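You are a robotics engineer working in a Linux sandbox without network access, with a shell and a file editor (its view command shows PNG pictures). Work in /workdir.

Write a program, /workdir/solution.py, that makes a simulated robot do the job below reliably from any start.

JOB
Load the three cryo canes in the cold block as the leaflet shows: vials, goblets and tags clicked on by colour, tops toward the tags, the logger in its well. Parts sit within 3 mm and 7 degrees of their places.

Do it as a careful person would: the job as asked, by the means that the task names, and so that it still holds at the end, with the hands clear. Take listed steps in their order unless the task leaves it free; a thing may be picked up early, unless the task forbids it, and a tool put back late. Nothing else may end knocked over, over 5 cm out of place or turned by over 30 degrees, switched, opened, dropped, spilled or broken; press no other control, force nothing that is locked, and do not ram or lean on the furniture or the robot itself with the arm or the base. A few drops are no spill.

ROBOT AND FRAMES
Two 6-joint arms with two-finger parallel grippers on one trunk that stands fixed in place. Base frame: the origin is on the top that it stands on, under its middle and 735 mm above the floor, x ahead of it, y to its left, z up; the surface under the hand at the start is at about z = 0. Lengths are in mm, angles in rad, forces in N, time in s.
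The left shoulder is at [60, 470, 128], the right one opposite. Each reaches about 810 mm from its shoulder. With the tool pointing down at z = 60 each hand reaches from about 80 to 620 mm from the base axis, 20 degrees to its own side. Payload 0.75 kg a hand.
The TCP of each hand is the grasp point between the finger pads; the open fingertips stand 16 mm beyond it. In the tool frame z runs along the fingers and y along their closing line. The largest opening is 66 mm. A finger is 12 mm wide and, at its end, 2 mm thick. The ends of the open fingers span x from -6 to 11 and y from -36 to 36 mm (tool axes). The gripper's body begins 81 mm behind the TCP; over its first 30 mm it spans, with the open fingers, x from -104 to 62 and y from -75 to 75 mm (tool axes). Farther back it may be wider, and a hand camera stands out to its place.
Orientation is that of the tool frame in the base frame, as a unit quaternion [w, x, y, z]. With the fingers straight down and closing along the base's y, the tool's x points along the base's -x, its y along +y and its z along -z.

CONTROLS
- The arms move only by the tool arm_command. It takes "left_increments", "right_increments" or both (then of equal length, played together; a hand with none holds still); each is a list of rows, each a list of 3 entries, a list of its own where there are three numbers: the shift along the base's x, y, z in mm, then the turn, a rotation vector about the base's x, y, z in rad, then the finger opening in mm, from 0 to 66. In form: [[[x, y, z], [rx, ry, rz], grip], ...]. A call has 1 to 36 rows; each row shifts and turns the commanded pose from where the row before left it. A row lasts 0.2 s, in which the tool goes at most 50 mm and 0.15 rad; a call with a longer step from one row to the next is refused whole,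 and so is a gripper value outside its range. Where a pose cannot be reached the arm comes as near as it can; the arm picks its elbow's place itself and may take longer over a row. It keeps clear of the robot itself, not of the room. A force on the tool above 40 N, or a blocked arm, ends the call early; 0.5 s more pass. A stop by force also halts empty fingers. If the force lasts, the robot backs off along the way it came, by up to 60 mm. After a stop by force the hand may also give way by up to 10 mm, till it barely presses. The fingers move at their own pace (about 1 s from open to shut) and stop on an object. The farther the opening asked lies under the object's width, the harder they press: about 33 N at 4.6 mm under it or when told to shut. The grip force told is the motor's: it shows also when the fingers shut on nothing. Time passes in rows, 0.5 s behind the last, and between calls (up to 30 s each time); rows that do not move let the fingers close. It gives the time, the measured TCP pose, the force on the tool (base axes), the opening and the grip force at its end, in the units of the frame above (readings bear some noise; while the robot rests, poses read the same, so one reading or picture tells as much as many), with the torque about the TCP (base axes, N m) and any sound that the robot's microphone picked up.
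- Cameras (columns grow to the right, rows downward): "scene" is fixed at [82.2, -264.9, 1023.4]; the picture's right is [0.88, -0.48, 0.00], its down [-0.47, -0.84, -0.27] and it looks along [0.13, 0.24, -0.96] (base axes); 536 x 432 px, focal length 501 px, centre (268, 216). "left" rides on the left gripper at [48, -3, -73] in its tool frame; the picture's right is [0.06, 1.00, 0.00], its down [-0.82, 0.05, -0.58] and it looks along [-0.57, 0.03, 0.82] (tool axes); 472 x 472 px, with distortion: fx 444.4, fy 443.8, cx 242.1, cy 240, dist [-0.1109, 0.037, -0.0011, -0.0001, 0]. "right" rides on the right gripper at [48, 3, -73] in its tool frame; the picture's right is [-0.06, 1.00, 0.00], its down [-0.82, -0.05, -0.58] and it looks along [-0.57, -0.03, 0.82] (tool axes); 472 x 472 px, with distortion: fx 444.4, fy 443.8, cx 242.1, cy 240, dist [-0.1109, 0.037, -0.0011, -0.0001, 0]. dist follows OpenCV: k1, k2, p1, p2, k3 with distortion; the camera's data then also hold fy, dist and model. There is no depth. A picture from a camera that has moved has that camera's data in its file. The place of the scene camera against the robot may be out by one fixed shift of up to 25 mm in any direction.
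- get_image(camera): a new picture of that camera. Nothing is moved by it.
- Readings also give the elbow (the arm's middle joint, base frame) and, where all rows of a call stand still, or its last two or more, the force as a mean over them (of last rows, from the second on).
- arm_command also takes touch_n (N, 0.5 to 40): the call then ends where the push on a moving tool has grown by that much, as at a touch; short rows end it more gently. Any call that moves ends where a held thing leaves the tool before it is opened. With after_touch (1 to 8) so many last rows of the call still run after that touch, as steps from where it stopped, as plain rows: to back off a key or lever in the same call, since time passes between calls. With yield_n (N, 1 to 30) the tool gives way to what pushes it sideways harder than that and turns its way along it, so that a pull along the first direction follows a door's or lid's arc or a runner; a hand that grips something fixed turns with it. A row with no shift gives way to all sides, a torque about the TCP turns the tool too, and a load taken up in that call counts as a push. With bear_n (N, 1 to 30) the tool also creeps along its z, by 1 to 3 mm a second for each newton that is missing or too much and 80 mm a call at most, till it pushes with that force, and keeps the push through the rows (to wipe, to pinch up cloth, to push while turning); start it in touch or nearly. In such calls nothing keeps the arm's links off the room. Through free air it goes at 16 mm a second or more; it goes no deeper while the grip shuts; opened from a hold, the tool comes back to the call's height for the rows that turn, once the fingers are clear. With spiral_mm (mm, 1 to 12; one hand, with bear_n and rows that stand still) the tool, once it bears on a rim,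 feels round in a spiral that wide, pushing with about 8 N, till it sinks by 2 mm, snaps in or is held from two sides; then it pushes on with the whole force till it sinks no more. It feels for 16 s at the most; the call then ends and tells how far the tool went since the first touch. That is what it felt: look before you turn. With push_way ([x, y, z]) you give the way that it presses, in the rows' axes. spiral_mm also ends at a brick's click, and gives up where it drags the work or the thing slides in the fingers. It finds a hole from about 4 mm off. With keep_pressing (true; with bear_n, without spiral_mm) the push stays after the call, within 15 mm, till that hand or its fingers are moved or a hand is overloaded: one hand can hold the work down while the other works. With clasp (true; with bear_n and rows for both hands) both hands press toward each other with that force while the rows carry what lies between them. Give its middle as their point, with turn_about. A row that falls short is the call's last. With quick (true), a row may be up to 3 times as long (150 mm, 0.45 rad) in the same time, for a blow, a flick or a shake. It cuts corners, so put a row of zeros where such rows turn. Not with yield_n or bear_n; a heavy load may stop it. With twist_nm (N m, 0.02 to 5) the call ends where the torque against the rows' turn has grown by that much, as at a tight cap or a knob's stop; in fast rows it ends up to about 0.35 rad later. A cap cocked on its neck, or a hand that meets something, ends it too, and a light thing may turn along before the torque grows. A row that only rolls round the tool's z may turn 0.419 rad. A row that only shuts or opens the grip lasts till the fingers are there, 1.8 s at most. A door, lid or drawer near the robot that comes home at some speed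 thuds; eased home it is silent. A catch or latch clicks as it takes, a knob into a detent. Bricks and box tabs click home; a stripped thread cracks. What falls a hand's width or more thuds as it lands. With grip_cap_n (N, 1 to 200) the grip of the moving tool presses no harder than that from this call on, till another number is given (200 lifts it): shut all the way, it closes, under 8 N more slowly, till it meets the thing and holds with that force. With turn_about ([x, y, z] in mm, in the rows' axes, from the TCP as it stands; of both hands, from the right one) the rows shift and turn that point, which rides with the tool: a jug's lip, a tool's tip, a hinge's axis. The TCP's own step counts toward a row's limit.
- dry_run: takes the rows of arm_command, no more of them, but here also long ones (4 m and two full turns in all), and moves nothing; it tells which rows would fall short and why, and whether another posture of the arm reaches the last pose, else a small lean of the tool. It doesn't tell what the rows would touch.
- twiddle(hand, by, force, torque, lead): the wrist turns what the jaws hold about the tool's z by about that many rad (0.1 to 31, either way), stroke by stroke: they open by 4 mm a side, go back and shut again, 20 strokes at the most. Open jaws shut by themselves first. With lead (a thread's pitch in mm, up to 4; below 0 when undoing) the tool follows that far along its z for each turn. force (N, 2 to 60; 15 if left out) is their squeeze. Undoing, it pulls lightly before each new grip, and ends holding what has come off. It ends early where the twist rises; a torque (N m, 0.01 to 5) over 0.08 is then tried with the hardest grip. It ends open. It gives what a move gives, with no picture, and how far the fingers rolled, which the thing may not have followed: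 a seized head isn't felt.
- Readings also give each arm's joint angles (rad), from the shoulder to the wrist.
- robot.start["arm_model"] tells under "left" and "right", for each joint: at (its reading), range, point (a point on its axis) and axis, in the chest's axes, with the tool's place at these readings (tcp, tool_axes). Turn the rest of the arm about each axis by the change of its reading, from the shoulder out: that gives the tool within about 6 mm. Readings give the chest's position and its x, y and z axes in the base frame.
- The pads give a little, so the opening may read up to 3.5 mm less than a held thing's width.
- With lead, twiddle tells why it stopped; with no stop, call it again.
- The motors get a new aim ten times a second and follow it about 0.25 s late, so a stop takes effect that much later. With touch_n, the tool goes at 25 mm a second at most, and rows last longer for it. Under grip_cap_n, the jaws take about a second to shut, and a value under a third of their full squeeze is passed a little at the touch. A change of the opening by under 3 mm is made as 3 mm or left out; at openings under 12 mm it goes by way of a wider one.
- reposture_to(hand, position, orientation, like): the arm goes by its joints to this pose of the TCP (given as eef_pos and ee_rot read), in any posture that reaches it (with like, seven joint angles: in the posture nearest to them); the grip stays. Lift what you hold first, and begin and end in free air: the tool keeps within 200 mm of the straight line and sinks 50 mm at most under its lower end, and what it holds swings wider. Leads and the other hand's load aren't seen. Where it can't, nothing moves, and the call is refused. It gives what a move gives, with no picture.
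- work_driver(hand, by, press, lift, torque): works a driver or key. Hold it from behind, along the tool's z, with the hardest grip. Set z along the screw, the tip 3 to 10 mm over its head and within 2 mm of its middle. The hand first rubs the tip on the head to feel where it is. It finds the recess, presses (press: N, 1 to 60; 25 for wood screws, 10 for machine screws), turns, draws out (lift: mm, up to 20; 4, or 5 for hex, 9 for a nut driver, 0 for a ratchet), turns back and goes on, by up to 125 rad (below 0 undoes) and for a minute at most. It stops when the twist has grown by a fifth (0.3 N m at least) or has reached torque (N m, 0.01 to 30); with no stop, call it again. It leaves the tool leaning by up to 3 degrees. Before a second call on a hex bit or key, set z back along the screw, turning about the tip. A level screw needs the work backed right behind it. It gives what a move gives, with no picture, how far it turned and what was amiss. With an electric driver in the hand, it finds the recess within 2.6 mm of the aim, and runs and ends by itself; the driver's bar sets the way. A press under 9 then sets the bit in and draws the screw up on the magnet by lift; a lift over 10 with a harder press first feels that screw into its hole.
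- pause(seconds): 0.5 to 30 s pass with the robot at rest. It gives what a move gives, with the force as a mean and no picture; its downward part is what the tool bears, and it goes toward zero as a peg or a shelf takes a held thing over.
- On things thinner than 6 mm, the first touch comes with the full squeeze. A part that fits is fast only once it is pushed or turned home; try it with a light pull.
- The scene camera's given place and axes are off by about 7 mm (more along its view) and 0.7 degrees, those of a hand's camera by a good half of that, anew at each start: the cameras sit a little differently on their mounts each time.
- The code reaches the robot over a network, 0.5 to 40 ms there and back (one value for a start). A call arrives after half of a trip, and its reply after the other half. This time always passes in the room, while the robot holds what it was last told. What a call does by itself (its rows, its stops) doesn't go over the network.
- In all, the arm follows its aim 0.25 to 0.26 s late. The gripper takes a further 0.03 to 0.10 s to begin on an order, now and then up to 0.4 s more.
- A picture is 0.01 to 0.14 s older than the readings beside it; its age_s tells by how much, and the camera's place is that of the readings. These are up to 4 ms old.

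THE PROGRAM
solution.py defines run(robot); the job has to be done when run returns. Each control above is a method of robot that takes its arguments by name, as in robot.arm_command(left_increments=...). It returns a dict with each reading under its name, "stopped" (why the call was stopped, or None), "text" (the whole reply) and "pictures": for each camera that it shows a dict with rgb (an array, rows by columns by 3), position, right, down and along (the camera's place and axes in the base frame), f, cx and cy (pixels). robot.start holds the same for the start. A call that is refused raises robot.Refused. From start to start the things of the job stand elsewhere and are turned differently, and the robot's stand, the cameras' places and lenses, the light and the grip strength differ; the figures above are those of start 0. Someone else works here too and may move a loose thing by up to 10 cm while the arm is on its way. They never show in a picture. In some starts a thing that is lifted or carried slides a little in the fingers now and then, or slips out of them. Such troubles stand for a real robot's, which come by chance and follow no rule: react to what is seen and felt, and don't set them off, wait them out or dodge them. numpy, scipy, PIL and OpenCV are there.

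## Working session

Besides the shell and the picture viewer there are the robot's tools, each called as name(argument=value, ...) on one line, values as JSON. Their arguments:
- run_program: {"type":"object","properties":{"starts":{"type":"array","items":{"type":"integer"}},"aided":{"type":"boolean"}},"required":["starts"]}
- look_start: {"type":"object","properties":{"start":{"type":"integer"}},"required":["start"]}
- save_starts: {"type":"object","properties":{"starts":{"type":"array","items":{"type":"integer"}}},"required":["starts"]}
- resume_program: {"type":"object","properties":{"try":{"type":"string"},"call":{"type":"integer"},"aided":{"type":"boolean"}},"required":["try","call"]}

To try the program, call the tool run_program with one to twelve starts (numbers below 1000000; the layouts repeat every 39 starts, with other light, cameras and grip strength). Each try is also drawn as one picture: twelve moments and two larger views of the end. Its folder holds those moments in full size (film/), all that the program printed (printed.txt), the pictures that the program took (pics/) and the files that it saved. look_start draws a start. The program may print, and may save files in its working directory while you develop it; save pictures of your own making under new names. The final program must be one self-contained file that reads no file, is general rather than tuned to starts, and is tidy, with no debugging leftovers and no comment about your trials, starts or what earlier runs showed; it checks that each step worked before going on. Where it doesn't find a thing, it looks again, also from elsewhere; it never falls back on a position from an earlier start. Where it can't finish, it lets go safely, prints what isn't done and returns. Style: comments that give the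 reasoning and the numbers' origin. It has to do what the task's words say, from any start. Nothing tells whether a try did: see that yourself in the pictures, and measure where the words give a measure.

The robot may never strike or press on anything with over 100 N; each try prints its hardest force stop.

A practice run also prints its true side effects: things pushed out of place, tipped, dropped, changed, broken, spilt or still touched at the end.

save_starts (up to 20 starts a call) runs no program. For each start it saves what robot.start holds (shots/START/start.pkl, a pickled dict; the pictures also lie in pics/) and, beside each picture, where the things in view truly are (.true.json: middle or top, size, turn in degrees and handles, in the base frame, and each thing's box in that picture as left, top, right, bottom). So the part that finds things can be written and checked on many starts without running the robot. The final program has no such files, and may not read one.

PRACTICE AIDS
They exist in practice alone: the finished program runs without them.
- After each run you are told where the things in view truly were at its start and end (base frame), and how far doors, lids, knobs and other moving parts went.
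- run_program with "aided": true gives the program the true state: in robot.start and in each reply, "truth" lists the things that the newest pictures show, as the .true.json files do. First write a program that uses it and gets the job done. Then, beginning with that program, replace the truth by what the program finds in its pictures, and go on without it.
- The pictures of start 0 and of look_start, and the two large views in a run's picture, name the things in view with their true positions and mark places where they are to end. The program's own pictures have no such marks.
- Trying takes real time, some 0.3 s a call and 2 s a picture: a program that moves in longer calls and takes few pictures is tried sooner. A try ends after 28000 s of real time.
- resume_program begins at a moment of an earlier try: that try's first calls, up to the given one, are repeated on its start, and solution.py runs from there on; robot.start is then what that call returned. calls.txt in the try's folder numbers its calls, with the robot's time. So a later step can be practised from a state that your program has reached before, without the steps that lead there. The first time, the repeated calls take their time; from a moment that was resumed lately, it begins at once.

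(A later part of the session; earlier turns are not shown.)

```bash
cd /workdir && cat src/80_job.py
```

```text
# ---------------------------------------------------------------- the job

CARRY = 64.0  # the lowest point of hand and load travels above the standing logger, the tallest part
SUPPLY = {'cane': (325, -225), 'vial': (314, 290), 'goblet': (325, -340), 'tag': (400, 130), 'logger': (410, -90)}
# Height over its seat at which a part cannot yet touch: that of rim, prongs, stud or well, and 4 mm.
ENTRY = {'cane': 7.0, 'vial': 12.0, 'goblet': 12.0, 'tag': 12.0, 'logger': 15.5}
# A part that comes to rest so much higher than its seat is perched on one of those.
PERCHED = {'cane': 1.8, 'vial': 2.5, 'goblet': 2.5, 'tag': 4.0, 'logger': 5.0}
# Readings of force, which hold some 4 N of friction: a touch, and a push for a clip of up to 25 N.
TOUCH, FIRM = 8.0, 34.0
RELAY_COST = 4.0
TRIES = 10  # moves that a seat may take
# How much wider than the part the fingers may be opened, from narrow to wide, and what each costs.
TAKING = ((3, 6.0), (6, 1.5), (9, 0.5), (13, 0.0))
RELEASING = ((3, 3.0), (6, 1.5), (9, 0.5), (13, 0.0))
JAWS = np.array([[-8.0, 0, 0], [8.0, 0, 0]])


class Plan:
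    """An arm's grip on a part, with the part's pose and the opening where it is taken and where it is let go."""

    def __init__(self, cost, part, arm, grip, width, start, opening, end, release):
        self.cost, self.part, self.arm, self.grip, self.width = cost, part, arm, grip, width
        self.start, self.opening, self.end, self.release = start, opening, end, release


class Job:
    def __init__(self, robot):
        self.robot = robot
        self.arms = [Arm(robot, name) for name in SIDES]
        self.seats = leaflet_steps()
        self.bench = None
        self.busy = None  # the arm that is not parked
        self.troubled = False
        self.failures = []  # poses of the hand in which taking a part went wrong
        self.taken_at = None  # where the part in the fingers lay
        self.probed = None  # the last place of a loss for which the seat there has been looked into

    # -------- getting ready

    def picture(self, camera):
        return Picture(self.robot.get_image(camera=camera)['pictures'][camera])

    def seat_camera(self, arm):
        """Park the arm, and measure how its camera sits on the hand."""
        tries = [find_mount(Picture(self.robot.start['pictures'][arm.name]), arm.first_tcp, arm.first_opening)]
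        arm.anchor(self.parking(arm))
        if tries[0][0] < 0.8:
            tries.append(find_mount(self.picture(arm.name), chain(arm.side, arm.q)[0], arm.opening))
        arm.mount = max(tries, key=lambda t: t[0])[1]

    def overviews(self):
        """Pictures of the whole bench and the doubt in each camera's turn: the fixed one, then a raised hand's."""
        yield self.picture('scene'), 0.6
        for arm, y in itertools.product(self.arms[::-1], (300, 130)):
            arm.anchor(joints_for(arm.side, pose((200, -arm.side * y, 270), hand_turn(0, np.radians(-12)))))
            picture = self.picture(arm.name)
            picture.pose = chain(arm.side, arm.q)[0] @ TIP @ arm.mount
            arm.anchor(self.parking(arm))
            yield picture, 2.5

    def prepare(self):
        for arm in self.arms:
            self.seat_camera(arm)
        for picture, degrees in self.overviews():
            picture.hide_robot()
            score, kit = find_kit(picture, degrees)
            if score < 0.5:
                continue
            calibration = Calibration(inverse(kit), spread((14, 14, 2), (0.15, 0.15, 0.7)) * (degrees / 0.6))
            self.bench = Bench(self.robot, calibration)
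            for arm in self.arms:
                arm.calibration = calibration
            # Each arm first sees its end of the block from well above, which brings it to about 1 mm.
            views = [[self.view(np.array([x, y, MAT_TOP]), [arm]) for x in (260, 380)]
                     for arm, y in zip(self.arms, (160, -160))]
            if all(any(view and view.located for view in pair) for pair in views):
                return
            self.park(self.busy)
        raise Trouble('it was not found')

    @staticmethod
    def parking(arm):
        return joints_for(arm.side, pose((300, shoulder(arm.side)[1], 230), hand_turn(0)))

    # -------- moving about

    def hull(self, arm, opening=None):
        """Points of the hand and its load, in the hand's frame."""
        points = [finger_points(arm.opening if opening is None else opening), BODY_POINTS]
        return np.concatenate(points + ([apply(arm.hold, outline_points(arm.load))] if arm.load else []))

    def lifted(self, arm, hand, level=CARRY):
        """The hand's pose raised so that nothing of it is lower than that level."""
        return raised(hand, max(0.0, level - apply(hand, self.hull(arm))[:, 2].min()))

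    def route(self, arm, goal):
        """Postures that lead to the goal and keep clear of everything, or None."""
        start, end, hull, obstacles = arm.hand(), arm.posture(goal), self.hull(arm), self.bench.obstacles()
        if end is None:
            return None
        count = int(max(np.linalg.norm(gap(goal, start)[:3]) / 35, np.abs(end - arm.q).max() / 0.11)) + 2
        shares = (1 - np.cos(np.linspace(0, np.pi, int(1.3 * count) + 1)[1:])) / 2
        root, least = arm.root(), min(4.0, clearance(apply(start, hull), obstacles) - 1)
        for rise, tuck in ((0, 0), (25, 0), (0, 50), (50, 50), (50, 120), (120, 120), (60, -40), (140, 0)):
            postures = []
            for share in shares:
                hand = arm.hand(arm.q + share * (end - arm.q))
                bow = np.sin(np.pi * share)
                hand[2, 3] = start[2, 3] + share * (goal[2, 3] - start[2, 3])
                hand = raised(self.lifted(arm, hand), rise * bow)
                hand[:2, 3] += tuck * bow * unit(root[:2] - hand[:2, 3])
                postures.append(arm.posture(hand))
                if postures[-1] is None or clearance(apply(hand, hull), obstacles, 20) < least + 8 * bow:
                    break
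            else:
                if arm.allows(postures):
                    return postures
        return None

    def travel(self, arm, goal):
        """Rise to the carrying height and go to a pose at least as high; the other arm makes way first."""
        if self.busy not in (None, arm):
            self.park(self.busy)
        self.busy = arm
        self.rise(arm)
        postures = self.route(arm, goal)
        if postures is None:
            raise Trouble(f'no free way for the {arm.name} arm')
        arm.follow(postures)

    def rise(self, arm):
        above = self.lifted(arm, arm.hand())
        if above[2, 3] > arm.hand()[2, 3] + 3:
            arm.slide(above)

    def park(self, arm):
        self.travel(arm, arm.hand(self.parking(arm)))
        self.busy = None

    # -------- searching

    def view(self, point, arms, distance=290.0):
        """Look at a point from as nearly above as one of the arms can; returns the picture, if one could."""
        for arm in sorted(arms, key=lambda arm: np.linalg.norm(arm.root() - point)):
            away = point - arm.root()
            for lean, turn in itertools.product((-25, -12, 0, 15, 30), (0, 40, -40, 90, -90, 150, -150)):
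                hand = pose(turn=hand_turn(np.arctan2(away[1], away[0]) + np.radians(turn), np.radians(lean)))
                camera = hand @ arm.mount
                hand[:3, 3] = point - camera[:3, 3] - distance * camera[:3, 2]
                if (comfortable(arm.posture(hand))
                        and clearance(apply(hand, self.hull(arm, 66)), self.bench.obstacles()) > 25
                        and arm.allows_pose(hand, 66)):
                    arm.grip = 66.0
                    self.travel(arm, hand)
                    return self.bench.look(arm)
        return None

    def sweep(self, near, enough, reach=np.inf, distance=290.0):
        """Look over what has not been seen of the bench, outward from near, till enough() says so."""
        distances = np.linalg.norm(CELLS[:, :2] - near, axis=1)
        while (self.bench.unseen & (distances < reach)).any() and not enough():
            unseen = CELLS[self.bench.unseen & (distances < reach)]
            wanted = np.exp(-np.linalg.norm(unseen[:, :2] - near, axis=1) / 80)
            point = unseen[((np.linalg.norm(unseen[:, None] - unseen, axis=2) < 75) @ wanted).argmax()]
            self.view(point, self.arms, distance)
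            self.bench.unseen &= np.linalg.norm(CELLS - point, axis=1) > 45

    def search(self, kind, colour):
        """The loose parts of this kind; they are looked for where they come, where one went missing, then all over."""
        def count():
            return sum((part.kind, part.colour) == (kind, colour) for part in self.bench.parts)

        near = self.bench.lost.get((kind, colour), SUPPLY[kind])
        self.sweep(near, lambda: count() >= STOCK[kind, colour], reach=170)
        for distance in (290.0, 220.0):
            self.sweep(near, lambda: self.bench.loose(kind, colour), distance=distance)
            if self.bench.loose(kind, colour):
                return self.bench.loose(kind, colour)
            self.bench.unseen[:] = True
        raise Trouble('it was not found')

    # -------- planning

    def pose_cost(self, arm, hand, width, openings, obstacles):
        """Cost of a hand's pose at a part that wide, and the best of the openings there; inf if it won't do."""
        def crowding(opening, enough):
            points = apply(hand, finger_points(opening))
            if clearance(points, obstacles, 3) < 0.3:
                return np.inf
            # With the fingers a little higher, what counts is the room beside them, not that under them.
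            return 0.35 * (enough - min(clearance(points + [0, 0, up], obstacles, enough) for up in (1.5, 15))) ** 2

        postures = [arm.posture(hand), arm.posture(raised(hand, max(20.0, CARRY + 15 - hand[2, 3])))]
        if not all(comfortable(q) for q in postures):
            return np.inf, None
        cost = max(np.maximum(0, 1 - np.minimum(q - PLAN_LOWEST, PLAN_HIGHEST - q) / 0.3).sum() for q in postures)
        cost += 4 * crowding(width, 3)
        if cost == np.inf or min(clearance(apply(raised(hand, up), BODY_POINTS), obstacles) for up in (0, 40)) < 8:
            return np.inf, None
        # The fingers pass through the narrower openings on their way.
        best = np.inf, None
        for gap_mm, extra in openings:
            crowded = crowding(width + gap_mm, 4)
            if crowded == np.inf:
                break
            best = min(best, (cost + extra + crowded, width + gap_mm), key=lambda b: b[0])
        return best

    def setback(self, hand):
        """A grip that went wrong is dearer next time, and so, by less, is any other grip there."""
        offs = [gap(hand, failed) for failed in self.failures]
        return sum((np.linalg.norm(off[:3]) < 25) + 2.5 * (np.linalg.norm(off * [1, 1, 1, 25, 25, 25]) < 8)
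                   for off in offs)

    def plan(self, part, goals, without=None, limit=np.inf):
        """A cheap way for either arm to take the part to one of the goals, or None if there is none under limit."""
        obstacles = self.bench.obstacles(without or part)

        def lean_cost(hand):
            return (np.degrees(np.arccos(np.clip(-hand[2, 2], -1, 1))) / 16) ** 2

        def best_twin(arm, poses, grip, width, taking, limit):
            root = arm.root()
            options = []
            for at in poses:
                hand = at @ grip
                if hand[2, 2] < -0.6:
                    # Of equals, take the one in which the camera looks away from the shoulder.
                    facing = unit(hand[:2, 3] - root[:2]) @ hand[:2, 0]
                    options.append((lean_cost(hand) + 0.15 * (1 + facing) + (taking and self.setback(hand)), at))
            best = limit, None, None
            for floor, at in sorted(options, key=lambda option: option[0]):
                if floor < best[0]:
                    cost, opening = self.pose_cost(arm, at @ grip, width, TAKING if taking else RELEASING, obstacles)
                    if floor + cost < best[0] and arm.allows_pose(at @ grip, opening):
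                        best = floor + cost, at, opening
            return best

        starts = twins(part, part.pose, (0, -12, 12, -24, 24))
        ends = [at for goal in goals for at in twins(part, goal)]
        ranked = []
        for grip, width, cost in grips(part):
            leans = [min(lean_cost(at @ grip) for at in poses) for poses in (starts[:2], ends[:2] + ends[-2:])]
            if max(leans) < 11:
                ranked.append((cost + sum(leans), leans[1], cost, grip, width))
        best = Plan(limit, *[None] * 8)
        for floor, put_floor, cost, grip, width in sorted(ranked, key=lambda r: r[0]):
            for arm in self.arms:
                if floor + 0.5 < best.cost:
                    extra = cost + 0.3 * (arm is not self.busy)
                    take, start, opening = best_twin(arm, starts, grip, width, True, best.cost - extra - put_floor)
                    if start is not None:
                        put, end, release = best_twin(arm, ends, grip, width, False, best.cost - extra - take)
                        if end is not None:
                            best = Plan(extra + take + put, part, arm, grip, width, start, opening, end, release)
        return best if best.arm else None

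    def nearest_arm(self, point):
        return min(self.arms, key=lambda arm: np.linalg.norm(arm.root() - point))

    def rests(self, part, arms):
        """Poses at a free place from which the part is easier to take.

        A tag or the logger is stood up there if it can be; one that is upturned has to lie first.
        """
        if part.kind == 'cane':
            return [pose((RACK_X, RACK[part.colour], RAIL_TOP), rot_z(yaw)) for yaw in (0, np.pi)]
        place = self.bench.free_place(part, [arm.root() for arm in arms])
        standing = [pose(place + [0, 0, -part.shape.bounds[0, 2]])] if part.kind in ('tag', 'logger') else []
        if standing and part.pose[2, 2] > 0.7:
            return standing
        return standing + [part.laid(place + [0, 0, part.radius], heading) for heading in np.radians(range(0, 360, 45))]

    def relay(self, part, seat):
        """The cheapest way to a place of rest, with the cost of going on to the seat from there, or None."""
        best, onward = None, []
        for rest in self.rests(part, [self.nearest_arm(at[:3, 3]) for at in (part.pose, seat.pose)]):
            second = self.plan(Part(part.kind, part.colour, rest), [seat.pose], without=part)
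            onward.append((RELAY_COST + (second.cost if second else 50), rest))
        for cost, rest in sorted(onward, key=lambda option: option[0]):
            first = self.plan(part, [rest])
            if first:
                first.cost += cost
                best = cheapest([best, first])
            if best and best.cost < cost + 4:
                break
        return best

    def choose(self, seat):
        """The next move for this seat, and whether it ends there or at a place of rest."""
        parts = self.search(seat.kind, seat.colour)
        # One that has fallen on the block may be in the way of others.
        if seat.tries < TRIES / 2:
            parts = [part for part in parts if part.pose[2, 3] > BLOCK_TOP] or parts
        parts.sort(key=lambda part: np.linalg.norm(part.pose[:3, 3] - seat.pose[:3, 3]))
        direct = None
        for part in parts:
            direct = self.plan(part, [seat.pose], limit=direct.cost if direct else np.inf) or direct
        if direct and direct.cost < RELAY_COST + 2:
            return direct, True
        for part in parts:
            best = cheapest([direct, self.relay(part, seat)])
            if best:
                return best, best is direct
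        # There is no room for the fingers, so a loose neighbour has to make way.
        for other in self.bench.parts:
            points = apply(other.pose, outline_points(other))
            if not other.seat and any(part.shape.distance(apply(inverse(part.pose), points), 15).min() < 15
                                      for part in parts if part is not other):
                aside = self.plan(other, self.rests(other, [self.nearest_arm(other.pose[:3, 3])]))
                if aside:
                    return aside, False
        for part in parts:
            self.bench.forget(part)
        raise Trouble('no hand can get at it')

    # -------- taking a part and putting it down

    def lookout(self, plan):
        """The hand's pose over the part, drawn back or raised so that the camera has all of the part in view."""
        arm, hand = plan.arm, plan.start @ plan.grip
        for up, share in ((0, 1), (20, 0.5), (30, 0), (55, 1), (55, 0)):
            above = raised(self.lifted(arm, hand), up)
            camera = above @ arm.mount
            ray = camera[:3, :3] @ [0, -0.2, 1]
            above[:3, 3] += share * (hand[:3, 3] - camera[:3, 3] - ray * (hand[2, 3] - camera[2, 3]) / ray[2])
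            if (comfortable(arm.posture(above)) and arm.allows_pose(above, 66)
                    and clearance(apply(above, self.hull(arm, 66)), self.bench.obstacles()) > 10):
                return above
        return self.lifted(arm, hand)

    def approach(self, plan):
        """Go over the part and look at it, till the plan for it holds still; returns that plan."""
        part, goal = plan.part, plan.end
        for _ in range(4):
            arm = plan.arm
            arm.grip = 66.0
            self.travel(arm, self.lookout(plan))
            self.bench.look(arm, part)
            if part not in self.bench.parts:
                raise Trouble('it is no longer where it was')
            plan = self.plan(part, [goal])
            if plan is None:
                raise Trouble('it lies otherwise than it seemed')
            way = gap(self.lookout(plan), arm.hand())
            if plan.arm is arm and part.grain < 0.55 and np.linalg.norm(way * [1, 1, 0.3, 40, 40, 40]) < 15:
                return plan
        raise Trouble('it could not be made out')

    def take(self, plan):
        part, arm = plan.part, plan.arm

        def aim():
            if part not in self.bench.parts:
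                raise Trouble('it is no longer where it was')
            start = rolled_like(part, resting(part, self.bench.bodies(part)), plan.start)
            if np.linalg.norm(gap(start, plan.start) * [1, 1, 1, 25, 25, 25]) > 8:
                raise Trouble('it lies otherwise than it seemed')
            return start @ plan.grip

        arm.set_grip(plan.opening)
        arm.slide(self.lifted(arm, aim()))
        arm.slide(raised(aim(), 16))
        self.bench.look(arm, part)
        hand = aim()
        arm.slide(raised(hand, 9))
        arm.settle(raised(hand, 9), JAWS, 1.3)
        arm.slide(hand, step=5)
        arm.settle(hand, JAWS, 2.2, tries=3, height=1.6)
        arm.set_grip(0)
        self.bench.parts.remove(part)
        # The fingers push the part to their middle and turn it square to them.
        hold = inverse(arm.hand()) @ hand @ inverse(plan.grip)
        arm.load, arm.width, self.taken_at = part, plan.width, plan.start
        arm.hold = pose(hold[:3, 3] * [1, 0, 1], inverse(plan.grip)[:3, :3])
        if not arm.holds():
            raise Trouble('the fingers did not close on it')
        arm.slide(raised(arm.hand(), 14), step=5)

    def watch(self, arm, focus=None):
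        """Look, and make sure that the load is still in the fingers."""
        self.bench.look(arm, focus)
        if not arm.holds():
            raise Trouble('it slipped out of the fingers')

    def insert(self, plan, seat):
        """Bring the load over its seat, trim it there by sight, let it down and press it home."""
        arm, part, cane = plan.arm, plan.part, seat.on and seat.on.part
        marks = part.ends()[:1] if abs(plan.end[2, part.long_axis]) > 0.7 else part.ends()

        def aim(height=0.0, ahead=0.0):
            return raised(rolled_like(part, seat.pose, plan.end) @ inverse(arm.hold) @ pose((ahead, 0, 0)), height)

        self.travel(arm, self.lifted(arm, aim()))
        self.watch(arm, cane)
        arm.clicked = False
        # One camera leaves most doubt along the hand's x, so further tries feel about that way.
        for attempt, ahead in enumerate((0, 0, 1.5, -1.5, 2.8, -2.8)):
            if clearance(apply(aim(2), finger_points(arm.width)), self.bench.obstacles(), 3) < 0:
                raise Trouble('it has slid in the fingers')
            arm.slide(aim(ENTRY[part.kind] + 1, ahead), step=8)
            for _ in range(2):
                self.watch(arm, cane)
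                arm.settle(aim(ENTRY[part.kind], ahead), apply(arm.hold, marks), 0.8)
            arm.slide(aim(0, ahead), step=3, free=False, rest=2)
            arm.press(TOUCH)
            excess = arm.hand()[2, 3] - aim()[2, 3] - PERCHED[part.kind]
            # A part that has slid down in the fingers seems a little perched, so it gets its push as well.
            if cane and excess < (1.0 if attempt >= 2 else 0):
                arm.press_home(FIRM)
            if arm.clicked or excess < 0:
                return
            self.watch(arm, cane)
            arm.relax()
        raise Trouble('it did not go into its place')

    def let_go(self, arm, opening):
        part = arm.load
        part.pose, part.grain = arm.hand() @ arm.hold, 1.0
        arm.load = None
        self.bench.parts.append(part)
        arm.set_grip(opening)
        arm.slide(raised(arm.hand(), 15), step=6, free=False)
        self.rise(arm)
        arm.set_grip(66)
        return part

    def lay_down(self, arm, rest, opening):
        self.travel(arm, self.lifted(arm, rest @ inverse(arm.hold)))
        self.watch(arm)
        arm.slide(raised(rest @ inverse(arm.hold), 8))
        arm.slide(rest @ inverse(arm.hold), step=3, free=False, rest=2)
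        arm.press(TOUCH - 1)
        self.bench.look(arm, self.let_go(arm, opening))

    def tamp(self, plan, seat):
        """Press a part that lies in its seat with the fingertips, set a little apart to straddle a tube."""
        arm, hand = plan.arm, plan.end @ plan.grip
        hand[:3, 3] = seat.pose[:3, 3] + [0, 0, 7 if seat.kind == 'tag' else 5.5]
        arm.set_grip(6)
        arm.slide(raised(hand, 6))
        arm.settle(raised(hand, 6), JAWS, 0.9)
        arm.clicked = False
        arm.slide(hand, step=3, free=False, rest=2)
        arm.press(TOUCH)
        arm.press_home(FIRM)
        seat.clicked = arm.clicked
        self.rise(arm)
        arm.set_grip(66)

    def confirm(self, plan, seat, part):
        """With the hand over the seat: see that the part is in it, and press it again if it has not clicked."""
        arm, cane = plan.arm, seat.on and seat.on.part
        part.pose, part.seat, part.host, seat.part = seat.pose, seat, cane, part
        for attempt in range(3):
            picture = self.bench.look(arm, cane or part)
            sits = self.bench.check(picture, part)
            if sits is None and not seat.clicked:
                self.bench.forget(part)
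            if not seat.part:
                raise Trouble('it is not in its place')
            if not cane or seat.clicked or attempt == 2:
                break
            self.tamp(plan, seat)
        if cane:
            self.bench.check(picture, cane)

    # -------- the whole job

    def recover(self):
        """After any trouble: lift the hand clear, and lay down what it still holds."""
        arm = self.busy
        if arm is None or not self.troubled:
            return
        arm.relax()
        if arm.load and not arm.holds():
            arm.load.pose = arm.hand() @ arm.hold
            self.bench.forget(arm.load)
            arm.load = None
        if not arm.load:
            arm.set_grip(min(66.0, arm.opening + 8))
        if self.lifted(arm, arm.hand())[2, 3] > arm.hand()[2, 3] + 15:
            arm.slide(raised(arm.hand(), 15), step=6, free=False)
        self.rise(arm)
        if arm.load:
            self.lay_down(arm, *self.way_out(arm))
        self.troubled = False

    def way_out(self, arm):
        """A pose of rest that the arm can reach as it holds its load, else the one it came from; and the opening."""
        part, obstacles = arm.load, self.bench.obstacles()
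        part.pose = arm.hand() @ arm.hold
        options = [(30.0, self.taken_at, arm.width + 6)]
        for rest, up in itertools.product(self.rests(part, [arm]), (0, 2, 4)):
            for at in twins(part, raised(rest, up)):
                hand = at @ inverse(arm.hold)
                if hand[2, 2] < -0.6:
                    cost, opening = self.pose_cost(arm, hand, arm.width, RELEASING, obstacles)
                    options.append((cost + up + 10 * (1 + hand[2, 2]), at, opening))
        return min(options, key=lambda option: option[0])[1:]

    def fell_in(self, seat):
        """Whether the part that went missing near its seat lies in it."""
        part, place = Part(seat.kind, seat.colour, seat.pose), self.bench.lost.get((seat.kind, seat.colour))
        if place is None or place is self.probed or np.linalg.norm(place - seat.pose[:2, 3]) > 15:
            return False
        self.bench.parts = [other for other in self.bench.parts if other.seat or other.shape is not part.shape
                            or np.linalg.norm(other.pose[:2, 3] - seat.pose[:2, 3]) > 15]
        plan = self.plan(part, [seat.pose])
        if plan:
            plan.arm.grip = 66.0
            self.travel(plan.arm, self.lifted(plan.arm, plan.end @ plan.grip))
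            self.bench.add(part)
            self.attempt(seat, self.confirm, plan, seat, part)
        self.probed = self.bench.lost[seat.kind, seat.colour]
        return seat.part is not None

    def advance(self, seat):
        """One move toward filling the seat."""
        if self.fell_in(seat):
            return
        self.recover()
        plan, direct = self.choose(seat)
        try:
            plan = self.approach(plan)
            self.take(plan)
        except Trouble:
            self.failures.append(plan.start @ plan.grip)
            raise
        if not direct:
            return self.lay_down(plan.arm, plan.end, plan.release)
        self.insert(plan, seat)
        seat.clicked = plan.arm.clicked and seat.on is not None
        self.confirm(plan, seat, self.let_go(plan.arm, plan.release))

    def attempt(self, name, step, *arguments):
        """Do a step from a safe state; returns whether it went through."""
        try:
            self.recover()
            step(*arguments)
        except (Trouble, self.robot.Refused) as trouble:
            print(f'{name}: {trouble}')
            self.troubled = True
            return False
        return True

    def fill(self, seats):
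        """Always work on the first of these seats that is still empty, then look all of them over."""
        for _ in range(4):
            while seat := next((seat for seat in seats if not seat.part and seat.tries < TRIES
                                and (seat.on is None or seat.on.part)), None):
                seat.tries += 1
                self.attempt(seat, self.advance, seat)
            filled = [seat.part for seat in seats]
            if self.attempt('looking over the block', self.inspect) and filled == [seat.part for seat in seats]:
                return

    def inspect(self):
        """Look over the block; whatever is not in its seat counts as loose again."""
        for y in (120, -80):
            picture = self.view(np.array([250.0, y, BLOCK_TOP]), self.arms, 230.0)
            for seat in self.seats:
                if picture and seat.part:
                    self.bench.check(picture, seat.part)

    def withdraw(self):
        """Leave the hands empty and clear of everything."""
        if any(self.attempt('withdrawing', lambda: self.busy and self.park(self.busy)) for _ in range(3)):
            return
        arm = self.busy
        if arm.load:
            # No place of rest could be reached, so the load is let down on whatever is under it.
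            self.robot.arm_command(**{arm.name + '_increments': [[[0, 0, -8], [0, 0, 0], 0]] * 20}, touch_n=10)
            opening = min(66.0, arm.opening + 10)
            self.robot.arm_command(**{arm.name + '_increments': [[[0, 0, 0], [0, 0, 0], opening]]
                                      + [[[0, 0, 10], [0, 0, 0], opening]] * 8})

    def work(self):
        if any(self.attempt('finding the kit', self.prepare) for _ in range(3)):
            self.fill(self.seats[:len(LANES)])
            self.fill(self.seats)
            self.withdraw()
        for seat in self.seats:
            if not seat.part:
                print(f'Not done: the {seat} is not in its place.')
            elif seat.on and not seat.clicked:
                print(f'Not done: the {seat} lies in its place, but was not heard to click.')


def cheapest(plans):
    return min((plan for plan in plans if plan), key=lambda plan: plan.cost, default=None)


def run(robot):
    Job(robot).work()
```

```bash
cd /workdir && cat dev/wrap.py dev/n.sh && for s in 99 55 51 39 62 42; do echo == $s; cat runs/017_start$s/printed.txt | head -20; done; ls runs/017_start51
```

```text
import pickle, time, traceback, sys, builtins
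np.set_printoptions(precision=1, suppress=True, linewidth=250)
LOG = []; LASTPIC = [None]; NOTES = open('notes.txt', 'w'); CALLS = [0]; CLOCK = [0]; SUM = []; DY = [0]; LOOKS = [0]
def say(*a): builtins.print(CALLS[0], *a, file=NOTES, flush=True)
JOB = []; DUMPS = [0]
class Dump(pickle.Pickler):
    def persistent_id(s, o):
        if isinstance(o, type) and globals().get(o.__name__) is o and o.__module__ == Job.__module__: return ('g', o.__name__)
        if o is KIT or o is LEAFLET: return ('g', 'KIT' if o is KIT else 'LEAFLET')
        if isinstance(o, Recorder): return ('g', None)
        if isinstance(o, Shape): return next((('s', k) for k, v in PART_SHAPES.items() if v is o), None)
        if isinstance(o, dict) and 'pictures' in o: return ('g', None)
def dump():
    DUMPS[0] += 1
    if DUMPS[0] <= 8:
        try: Dump(open(f'state_{CALLS[0]}.pkl', 'wb')).dump(JOB[0])
        except Exception as e: say('dump failed', e)
def print(*a): dump(); say('!!', *a); SUM.append(str(CALLS[0]) + ' ' + ' '.join(map(str, a)).replace('the held thing left the tool', 'DROP').replace('stopped in row', '')[:62])
class Recorder:
    def __init__(s, robot): s.robot = robot; s.start = robot.start; s.Refused = robot.Refused
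    def __getattr__(s, name):
        def call(**k):
            r = getattr(s.robot, name)(**k); CALLS[0] += 1; CLOCK[0] = r.get('clock', CLOCK[0])
            e = {a: b for a, b in r.items() if a != 'pictures'}
            if name == 'get_image': LASTPIC[0] = e
            LOG.append(dict(kind='call', name=name, args=k, r=e, n=CALLS[0]))
            if r.get('stopped'): say('   STOPPED', r['stopped'], '|', [l for l in r['text'].split('\n') if ':' not in l or len(l) > 90])
            if r.get('heard'): say('   heard', r['heard'])
            return r
        return call
def true_of(part):
    c = [np.array(x['centre']) - [0, DY[0], 6 * (part.kind == 'cane')] - part.pose[:3, 3] for x in (LASTPIC[0] or {}).get('truth') or [] if x['name'].split()[-1] == part.kind]
    return min(c, key=np.linalg.norm) if c else ''
def hook(cls, name, after=None, before=None):
    old = getattr(cls, name)
    def new(self, *a, **k):
        pre = before(self, *a, **k) if before else None
        r = old(self, *a, **k)
        if after: after(self, r, pre, *a, **k)
        return r
    setattr(cls, name, new)
def after_look(self, p, pre, arm, focus=None):
    before, known = pre; DY[0] = round(-self.calibration.base[1, 3] / 50) * 50
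    LOG.append(dict(kind='look', name=arm.name, pose=p.pose, score=float(p.located), q=arm.q, mount=arm.mount, opening=arm.opening, n=CALLS[0], dy=DY[0],
                    parts=[(x.kind, x.colour, x.pose.copy(), bool(x.seat)) for x in self.parts], load=arm.load and (arm.load.kind, arm.load.colour, arm.load.pose.copy())))
    say('      look', LOOKS[0], arm.name[0], arm.hand()[:3, 3].round(), '' if p.located else 'UNLOCATED', gap(arm.hand(), before)[:3],
        *(['hold', round(p.load_score, 2), arm.hold[:3, 3], np.degrees(np.arcsin(arm.hold[:3, arm.load.long_axis].clip(-1, 1))), true_of(arm.load)] if arm.load else []),
        *['+%s%s' % (x, x.pose[:3, 3].round()) for x in self.parts if x not in known], *['-%s%s' % (x, x.pose[:3, 3].round()) for x in known if x not in self.parts])
    LOOKS[0] += 1
hook(Job, '__init__', lambda self, *a: JOB.append(self))
hook(Bench, 'look', after_look, lambda self, arm, focus=None: (arm.hand(), list(self.parts)))
hook(Arm, 'settle', lambda self, e, n, *a, **k: CALLS[0] > n and say('      settle', CALLS[0] - n, round(e, 1), gap(self.hand(), a[0])[:3]), lambda *a, **k: CALLS[0])
hook(Arm, 'send', lambda self, *a, **k: LOG.append(dict(kind='sent', name=self.name, command=self.command.copy(), q=self.q.copy(), n=CALLS[0])))
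hook(Arm, 'press', lambda self, r, pre, f: say('   press', f, 'calls', CALLS[0] - pre[0], 'F', self.force, 'clicked' * self.clicked, 'moved', gap(self.hand(), pre[1])[:3], 'at', self.load and (self.hand() @ self.hold)[:3, 3]), lambda self, f: (CALLS[0], self.hand()))
hook(Bench, 'sighting', lambda self, r, pre, p, part: r[0] and say('   sighting', part, r[1] is not None and gap(r[1], part.seat.pose) * [1, 1, 1, 57, 57, 57]))
hook(Job, 'tamp', lambda self, r, pre, plan, seat: print(seat, 'tamped', seat.clicked))
hook(Job, 'choose', lambda self, r, t, seat: say('==', seat, seat.pose[:2, 3].round(), r[0].arm.name, 'from', r[0].part.pose[:3, 3].round(), 'cost', round(r[0].cost, 1), 'direct' if r[1] else 'RELAY %s' % r[0].end[:3, 3].round(), r[0].grip[:3, 3], round(r[0].opening),
     'lean', [round(np.degrees(np.arccos(min(1, -(at @ r[0].grip)[2, 2])))) for at in (r[0].start, r[0].end)], 't', round(CLOCK[0]), round(time.process_time() - t, 1)), lambda *a: time.process_time())
_work = work if 'work' in globals() else run
def run(robot):
    t = time.time(); c = time.process_time()
    try: _work(Recorder(robot))
    except Exception: traceback.print_exc(file=NOTES); builtins.print(traceback.format_exc()[-200:])
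    finally:
        NOTES.flush(); pickle.dump(LOG, open('log.pkl', 'wb')); builtins.print('real', round(time.time() - t), 'cpu', round(time.process_time() - c), 'calls', CALLS[0], SUM[:8])
#!/bin/bash
# notes between two call numbers, without plain looks unless a 4th arg is given
awk -v a=$2 -v b=$3 '$1>=a && $1<=b' /workdir/runs/$1/notes.txt | { if [ -z "$4" ]; then grep -v "look [0-9]* . \[[^]]*\]  \[[^]]*\]$" | grep -v " settle [1-5] "; else cat; fi; } | sed 's/  */ /g; s/\[ /[/g; s/ \]/]/g; s/; the commanded pose.*//' | cut -c1-${W:-170}
== 99
real 1679 cpu 180 calls 5682 ['5494 green goblet no. 1 tamped True']
== 55
real 1033 cpu 127 calls 1039 ['907 blue tag: it has slid in the fingers']
== 51
real 1517 cpu 328 calls 838 ['484 blue vial no. 4: it is no longer where it was', '571 blue vial no. 4 tamped False', '582 blue vial no. 4 tamped False', '838 Not done: the blue vial no. 4 lies in its place, but was not h']
== 39
real 978 cpu 152 calls 646 []
== 62
real 864 cpu 97 calls 635 []
== 42
real 987 cpu 95 calls 773 ['528 green goblet no. 1 tamped False', '544 green goblet no. 1 tamped False', '692 logger: it is no longer where it was', '754 green goblet no. 1 tamped False', '763 green goblet no. 1 tamped True']
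calls.txt
film
film.png
log.pkl
notes.txt
pics
printed.txt
solution.py
state_484.pkl
state_571.pkl
state_582.pkl
state_838.pkl
```

View /workdir/runs/017_start51/film.png

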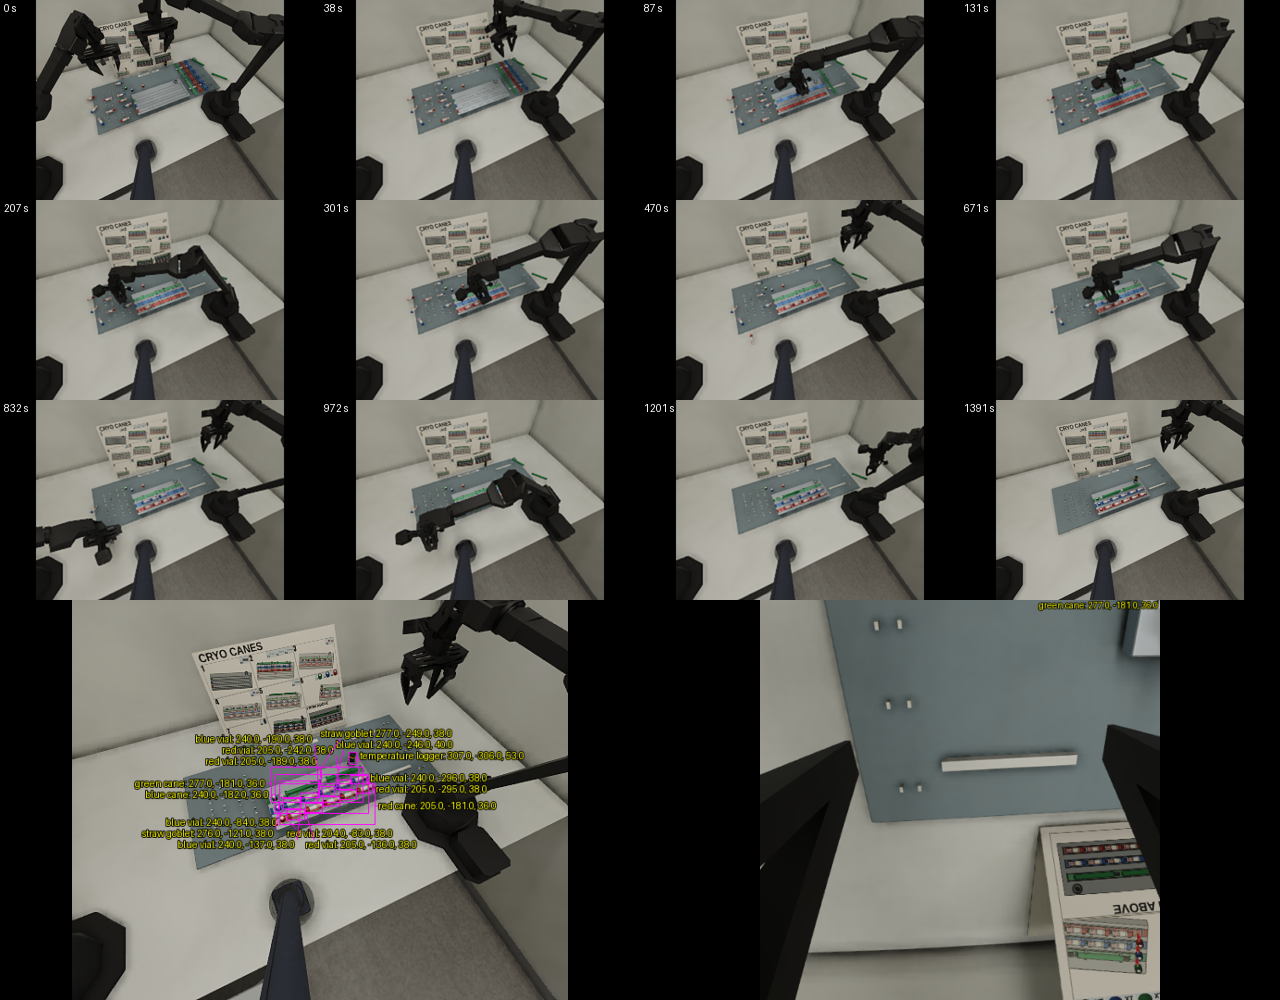

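```bash
cd /workdir && W=220 dev/n.sh 017_start51 470 600 all
```

```text
470 press 7.0 calls 0 F [1. -1.7 7.7] moved [0. 0. 0.] at [120.4 340.8 6.2]
475 look 91 l [119. 343. 64.] UNLOCATED [0. -0. 0.]
475 == blue vial no. 4 [241. -43.] right from [121. 341. 6.] cost 4.0 direct [2.8 0. 0.] 22 lean [12, 0] t 836 2.4
480 look 92 r [105. 335. 90.] [0. 0.6 -0.2] +blue vial[320. 398. 14.] -blue vial[323. 400. 14.]
484 look 93 r [121. 339. 17.] [-0.1 0.1 -0.1] -blue vial[120. 341. 6.]
484 !! blue vial no. 4: it is no longer where it was
493 look 94 l [106. 409. 198.] [-0.1 -0.7 -0.8] +blue vial[35. 294. 6.]
493 == blue vial no. 4 [241. -43.] left from [35. 294. 6.] cost 17.8 RELAY [120. 340. 6.] [-1.2 0. -0.] 19 lean [24, 0] t 876 76.0
495 look 95 l [67. 326. 79.] UNLOCATED [-0. 0.3 0.4]
499 look 96 l [34. 294. 21.] UNLOCATED [-0. 0. 0.]
501 settle 1 0.8 [-0.1 0.6 -1.7]
507 look 97 l [120. 341. 69.] [0.5 0.5 -0.4] hold 0.89 [-0.4 0.1 -1.3] [89.7 -0. -0.3] 
511 press 7.0 calls 2 F [0.9 -3.2 6.6] moved [-0.3 0.4 -0.9] at [120.8 340.5 5.8]
516 look 98 l [120. 340. 66.] [0. -0.7 -0.3]
516 == blue vial no. 4 [241. -43.] right from [121. 340. 6.] cost 4.9 direct [2.7 0. 0.7] 26 lean [15, 15] t 947 3.1
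521 look 99 r [123. 339. 93.] [0.4 0.4 0.4]
525 look 100 r [122. 338. 16.] UNLOCATED [-0.1 -0.1 -0.1]
528 settle 2 1.2 [0.8 0.8 0.9]
532 settle 3 3.9 [-0.2 -0.7 -2.4]
537 look 101 r [241. -45. 65.] [-0.3 -0.9 -0.1] hold 0.88 [-1.5 -0.1 -4.] [-75.6 0.5 14.4] 
539 look 102 r [241. -46. 45.] [-0. 0.3 -0.] hold 0.91 [-1.5 -0. -4.1] [-75.5 0.5 14.5] 
540 settle 1 0.8 [0.4 0.6 -0.8]
541 look 103 r [241. -42. 44.] [-0.2 -0. -0.2] hold 0.85 [-1.7 -0. -3.8] [-75.7 0.4 14.3] 
547 settle 6 0.7 [-0.5 -0.4 0.3]
548 press 8.0 calls 0 F [-3.8 -4.3 11.1] moved [0. 0. 0.] at [240.9 -44.8 38.7]
555 press 34.0 calls 7 F [6.6 15.3 32.4] moved [-1.4 -1.9 -2.4] at [239.6 -46.6 36.3]
561 look 104 r [239. -48. 65.] [0.4 -0.1 0.2]
561 sighting blue vial [-0.3 -1.9 -0.2 -4.2 -0. -0.1]
564 settle 1 0.4 [0. 0.4 -0.4]
565 press 8.0 calls 0 F [-0.8 -1.2 16.5] moved [0. 0. 0.] at None
568 STOPPED stopped in row 5 (right hand): the force on the tool passed its limit at 47 N (the readings are from after the stop)
571 !! blue vial no. 4 tamped False
572 look 105 r [241. -42. 67.] [0.1 -0. 0.1]
572 sighting blue vial [-0.3 -2.6 -0.4 -3.9 -0. -0.2]
575 press 8.0 calls 0 F [-0.5 -2.7 14.3] moved [0. 0. 0.] at None
579 press 34.0 calls 4 F [6. 9.5 36.1] moved [-1.2 -1.1 -0.6] at None
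582 !! blue vial no. 4 tamped False
583 look 106 r [242. -41. 68.] [0.1 0. -0.1]
583 sighting blue vial [-0.3 -2.2 -0.3 -3.9 -0. -0.1]
583 == blue vial no. 5 [242. -95.] left from [320. 398. 14.] cost 9.0 RELAY [120. 340. 6.] [-2.8 0. -0.] 26 lean [7, 0] t 1040 21.7
588 look 107 l [308. 426. 60.] [-0.6 0.7 0.7]
592 look 108 l [321. 399. 25.] [0.2 -0.2 0.1]
597 settle 3 1.7 [-0.6 0.8 -0.9]
```

```bash
cd /workdir && W=220 dev/n.sh 017_start42 495 548 all; echo ...; W=220 dev/n.sh 017_start42 735 773 all; echo; W=200 dev/n.sh 017_start99 5460 5500 all
```

```text
504 settle 10 2.2 [0.8 -1.7 -4.4]
505 look 89 r [277. 76. 42.] [-0.1 0.1 0.2] hold 0.92 [-3.2 0.1 -3.1] [-80.3 -0.2 9.7] 
506 settle 1 1.1 [0.2 0. 0.1]
508 press 8.0 calls 1 F [4.2 11.1 13.2] moved [-0.4 -1.3 -1.7] at [277.6 79.4 39.4]
512 STOPPED stopped in row 4 (right hand): the force on the tool passed its limit at 40 N (the readings are from after the stop)
518 look 90 r [277. 76. 64.] [0. -0.4 -0.2]
518 sighting green goblet [1.4 -0.5 -0.3 -0.4 -0. -0.]
521 settle 1 0.6 [-0.6 0.1 0.5]
522 press 8.0 calls 0 F [2.6 6. 9.3] moved [0. 0. 0.] at None
525 STOPPED stopped in row 4 (right hand): the force on the tool passed its limit at 40 N (the readings are from after the stop)
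528 !! green goblet no. 1 tamped False
529 look 91 r [275. 79. 62.] [-0.1 -0.1 0.2]
529 sighting green goblet [0.2 -1.5 -0.5 -0.8 -0. 0.4]
533 settle 2 0.8 [-0. 0.3 3.6]
535 press 8.0 calls 1 F [-4.3 -8. 7.3] moved [-2.8 -0.4 0.9] at None
541 STOPPED stopped in row 5 (right hand): the force on the tool passed its limit at 41 N (the readings are from after the stop)
544 !! green goblet no. 1 tamped False
545 look 92 r [272. 80. 63.] [0.1 0. -0.]
545 sighting green goblet [0.1 -1.3 -0.6 -0.8 0. 0.4]
545 sighting green cane [0.5 0.7 -0.2 0. -1. -0.1]
546 == green goblet no. 2 [277. -48.] right from [243. -315. 14.] cost 0.4 direct [-2.8 0. -0.] 26 lean [0, 0] t 648 0.1
...
735 look 129 l [227. 153. 153.] [-0.5 -0.3 -0.5]
735 sighting red cane [-0.4 -0.8 -0. -0. 1.2 0.2]
735 sighting blue cane [-0.1 -0.4 0.3 0. -2.3 0.1]
735 sighting green cane [0.7 0.8 0.1 -0. -1.5 0.1]
735 sighting red vial [0.1 -0. -0.2 -1. -0. -0.1]
735 sighting red vial [0. 0.1 -0. 0.3 0. -0.2]
735 sighting red vial [-0. 0. -0. 0.1 0. -0.]
735 sighting red vial [-0. -0.1 0.1 -0.2 -0. -0.5]
735 sighting blue vial [0.1 -1.5 -0.2 -0.7 -0. 0.]
735 sighting blue vial [0. -1.3 0.2 0.5 0. 0.5]
735 sighting blue vial [0.1 -1.2 0.3 0.3 0. 0.7]
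735 sighting blue vial [0. -0.7 0.2 2.3 0. -0.2]
735 sighting green goblet [-0.1 -3.4 0.2 0.4 -0. 0.3]
735 sighting red tag [0. -0.1 0. -0.1 -0.7 0.]
735 sighting blue tag [0.1 -1.5 0. 0.2 0.4 0.]
735 sighting green tag [0.2 0. -0.1 -0.1 -0.7 -0.]
740 look 130 r [237. -109. 155.] [-0.3 -0.2 -0.3]
740 sighting red cane [-0.3 -0.8 0.2 -0. 1. 0.3]
740 sighting blue cane [-0.2 -0.1 0.2 -0. -1.8 0.1]
740 sighting green cane [0.8 0.6 -0.1 0. -1.7 -0.1]
740 sighting red vial [0.1 -0.1 -0.1 -0.2 -0. -0.1]
740 sighting red vial [-0.1 -0. 0. -0.2 -0. 0.]
740 sighting red vial [-0.1 0.1 -0.1 0.1 0. -0.7]
740 sighting red vial [-0.1 0. -0. 0.1 0. -0.5]
740 sighting blue vial [0. -1.2 -0.4 0.7 0. 0.1]
740 sighting blue vial [0. -1.3 -0.4 -0.1 -0. 0.3]
740 sighting blue vial [-0.1 -1.3 -0.2 0.8 0. -0.3]
740 sighting blue vial [-0.2 -1.4 -0. 1. 0. 0.5]
740 sighting green goblet [1.6 -0.2 0.3 0.3 -0. 0.5]
740 sighting logger [-2.4 -0.5 -0.1 -0.8 8.4 0.]
745 look 131 l [278. 81. 64.] [0.2 0.1 0.5]
745 sighting green goblet [-0.3 0. -0. 0.3 0. 0.2]
748 press 8.0 calls 0 F [-0.3 1.4 7.] moved [0. 0. 0.] at None
751 STOPPED stopped in row 5 (left hand): the held thing left the tool
754 !! green goblet no. 1 tamped False
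755 look 132 l [274. 87. 67.] [-0.1 0.1 0.]
755 sighting green goblet [-0.3 0.2 -0.4 0.2 -0. -0.1]
758 settle 1 0.6 [-0.3 0.5 -0.4]
760 heard snap
760 press 8.0 calls 1 F [3.2 -5. 11.5] clicked moved [-3.8 0. -0.8] at None
760 press 34.0 calls 0 F [3.2 -5. 11.5] clicked moved [0. 0. 0.] at None
763 !! green goblet no. 1 tamped True
764 look 133 l [272. 86. 66.] [0.1 0.2 0.]
764 sighting green goblet [-0. -0.1 -0.3 -0.1 0. -0.1]
764 sighting green cane [0.6 1. -0.5 0. 0.5 -0.]
766 look 134 l [226. 152. 154.] [-0.3 -0.3 -0.3]
766 sighting red cane [-0.3 -0.9 0.1 -0. 1.8 0.2]
766 sighting blue cane [-0.2 -0.4 0.3 0. -2.2 0.1]
766 sighting green cane [0.8 1.1 -0.1 -0. -1.8 0.1]
766 sighting red vial [0.1 -0.1 -0.2 -1.1 -0. -0.1]
766 sighting red vial [-0. 0.1 -0. 0.1 0. -0.2]
766 sighting red vial [-0. 0. -0. 0.2 0. 0.]
766 sighting red vial [-0. 0. 0. 0.1 0. -0.5]
766 sighting blue vial [0. -1.5 -0.2 -0.9 -0. 0.]
766 sighting blue vial [-0. -1.3 0.2 0.1 0. 0.4]
766 sighting blue vial [0. -1.3 0.3 0.4 0. 0.9]
766 sighting blue vial [0. -0.7 0.2 2.3 0. -0.1]
766 sighting green goblet [1.5 0. 0.1 -0.2 0. 0.3]
766 sighting red tag [0. -0.2 0. -0.4 -0.7 0.]
766 sighting blue tag [0.2 -1.6 0. -0. 0.4 0.]
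766 sighting green tag [-0.1 0.2 -0.1 0.1 -0.8 0.]
771 look 135 r [236. -110. 154.] [0.3 -0. -0.1]
771 sighting red cane [-0.3 -0.9 0.2 -0. 0.8 0.3]
771 sighting blue cane [-0.2 -0.4 0.1 -0. -1.8 0.]
771 sighting green cane [0.8 0.9 -0.1 0. -1.8 -0.]
771 sighting red vial [0. -0. -0. 0.2 0. -0.]
771 sighting red vial [-0.1 -0.1 0. -0.3 -0. 0.1]
771 sighting red vial [-0.1 0.1 -0. 0.1 0. -0.8]
771 sighting red vial [-0.1 0. -0. 0.3 0. -0.4]
771 sighting blue vial [0.1 -1.2 -0.4 0.6 0. 0.]
771 sighting blue vial [0. -1.3 -0.4 -0. -0. 0.3]
771 sighting blue vial [-0.1 -1.3 -0.2 0.8 0. -0.3]
771 sighting blue vial [-0.2 -1.4 -0. 0.8 0. 0.4]
771 sighting green goblet [1.6 0.1 0.3 0.1 -0. 0.5]
771 sighting logger [-2. -0.9 -0.2 -2.5 7.1 0.1]

5463 look 99 r [415. -353. 28.] [0.2 0. 0.3]
5471 look 100 r [277. 69. 65.] [1. -0.2 0.2] hold 0.9 [13.4 -0.1 -1.8] [73.2 0.5 16.8] 
5473 look 101 r [276. 68. 44.] [-0.1 -0.1 0.4] hold 0.91 [14. 0. -1.9] [72.7 0.3 17.3] 
5474 look 102 r [276. 68. 44.] [0. -0.1 -0.5] hold 0.89 [14.2 0.1 -1.9] [72.5 0.3 17.4] 
5476 press 8.0 calls 1 F [-0.6 0.6 12.2] moved [-0.2 -0.9 -0.8] at [276.4 80.5 39.1]
5479 STOPPED stopped in row 3 (right hand): the force on the tool passed its limit at 40 N (the readings are from after the stop)
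5485 look 103 r [276. 66. 68.] [0.3 0.1 0.2]
5485 sighting green goblet [0.4 -0.4 0.4 0.2 -0. 0.1]
5488 settle 1 0.3 [-0.2 0.2 -0.1]
5489 press 8.0 calls 0 F [5.2 12.5 12.2] moved [0. 0. 0.] at None
5491 heard snap
5491 press 34.0 calls 2 F [6.8 20.3 25.4] clicked moved [0. -0.2 -0.3] at None
5494 !! green goblet no. 1 tamped True
5495 look 104 r [279. 83. 63.] [-0.1 0.1 -0.]
5495 sighting green goblet [-0. 0.1 0.1 0.5 -0. 0.]
5495 sighting green cane [-0.5 -0.1 -0.3 -0. -0.4 -0.]
5497 == green goblet no. 2 [276. -48.] right from [218. -420. 6.] cost 0.3 direct [2.8 0. 0.] 26 lean [0, 0] t 1022 0.1
```

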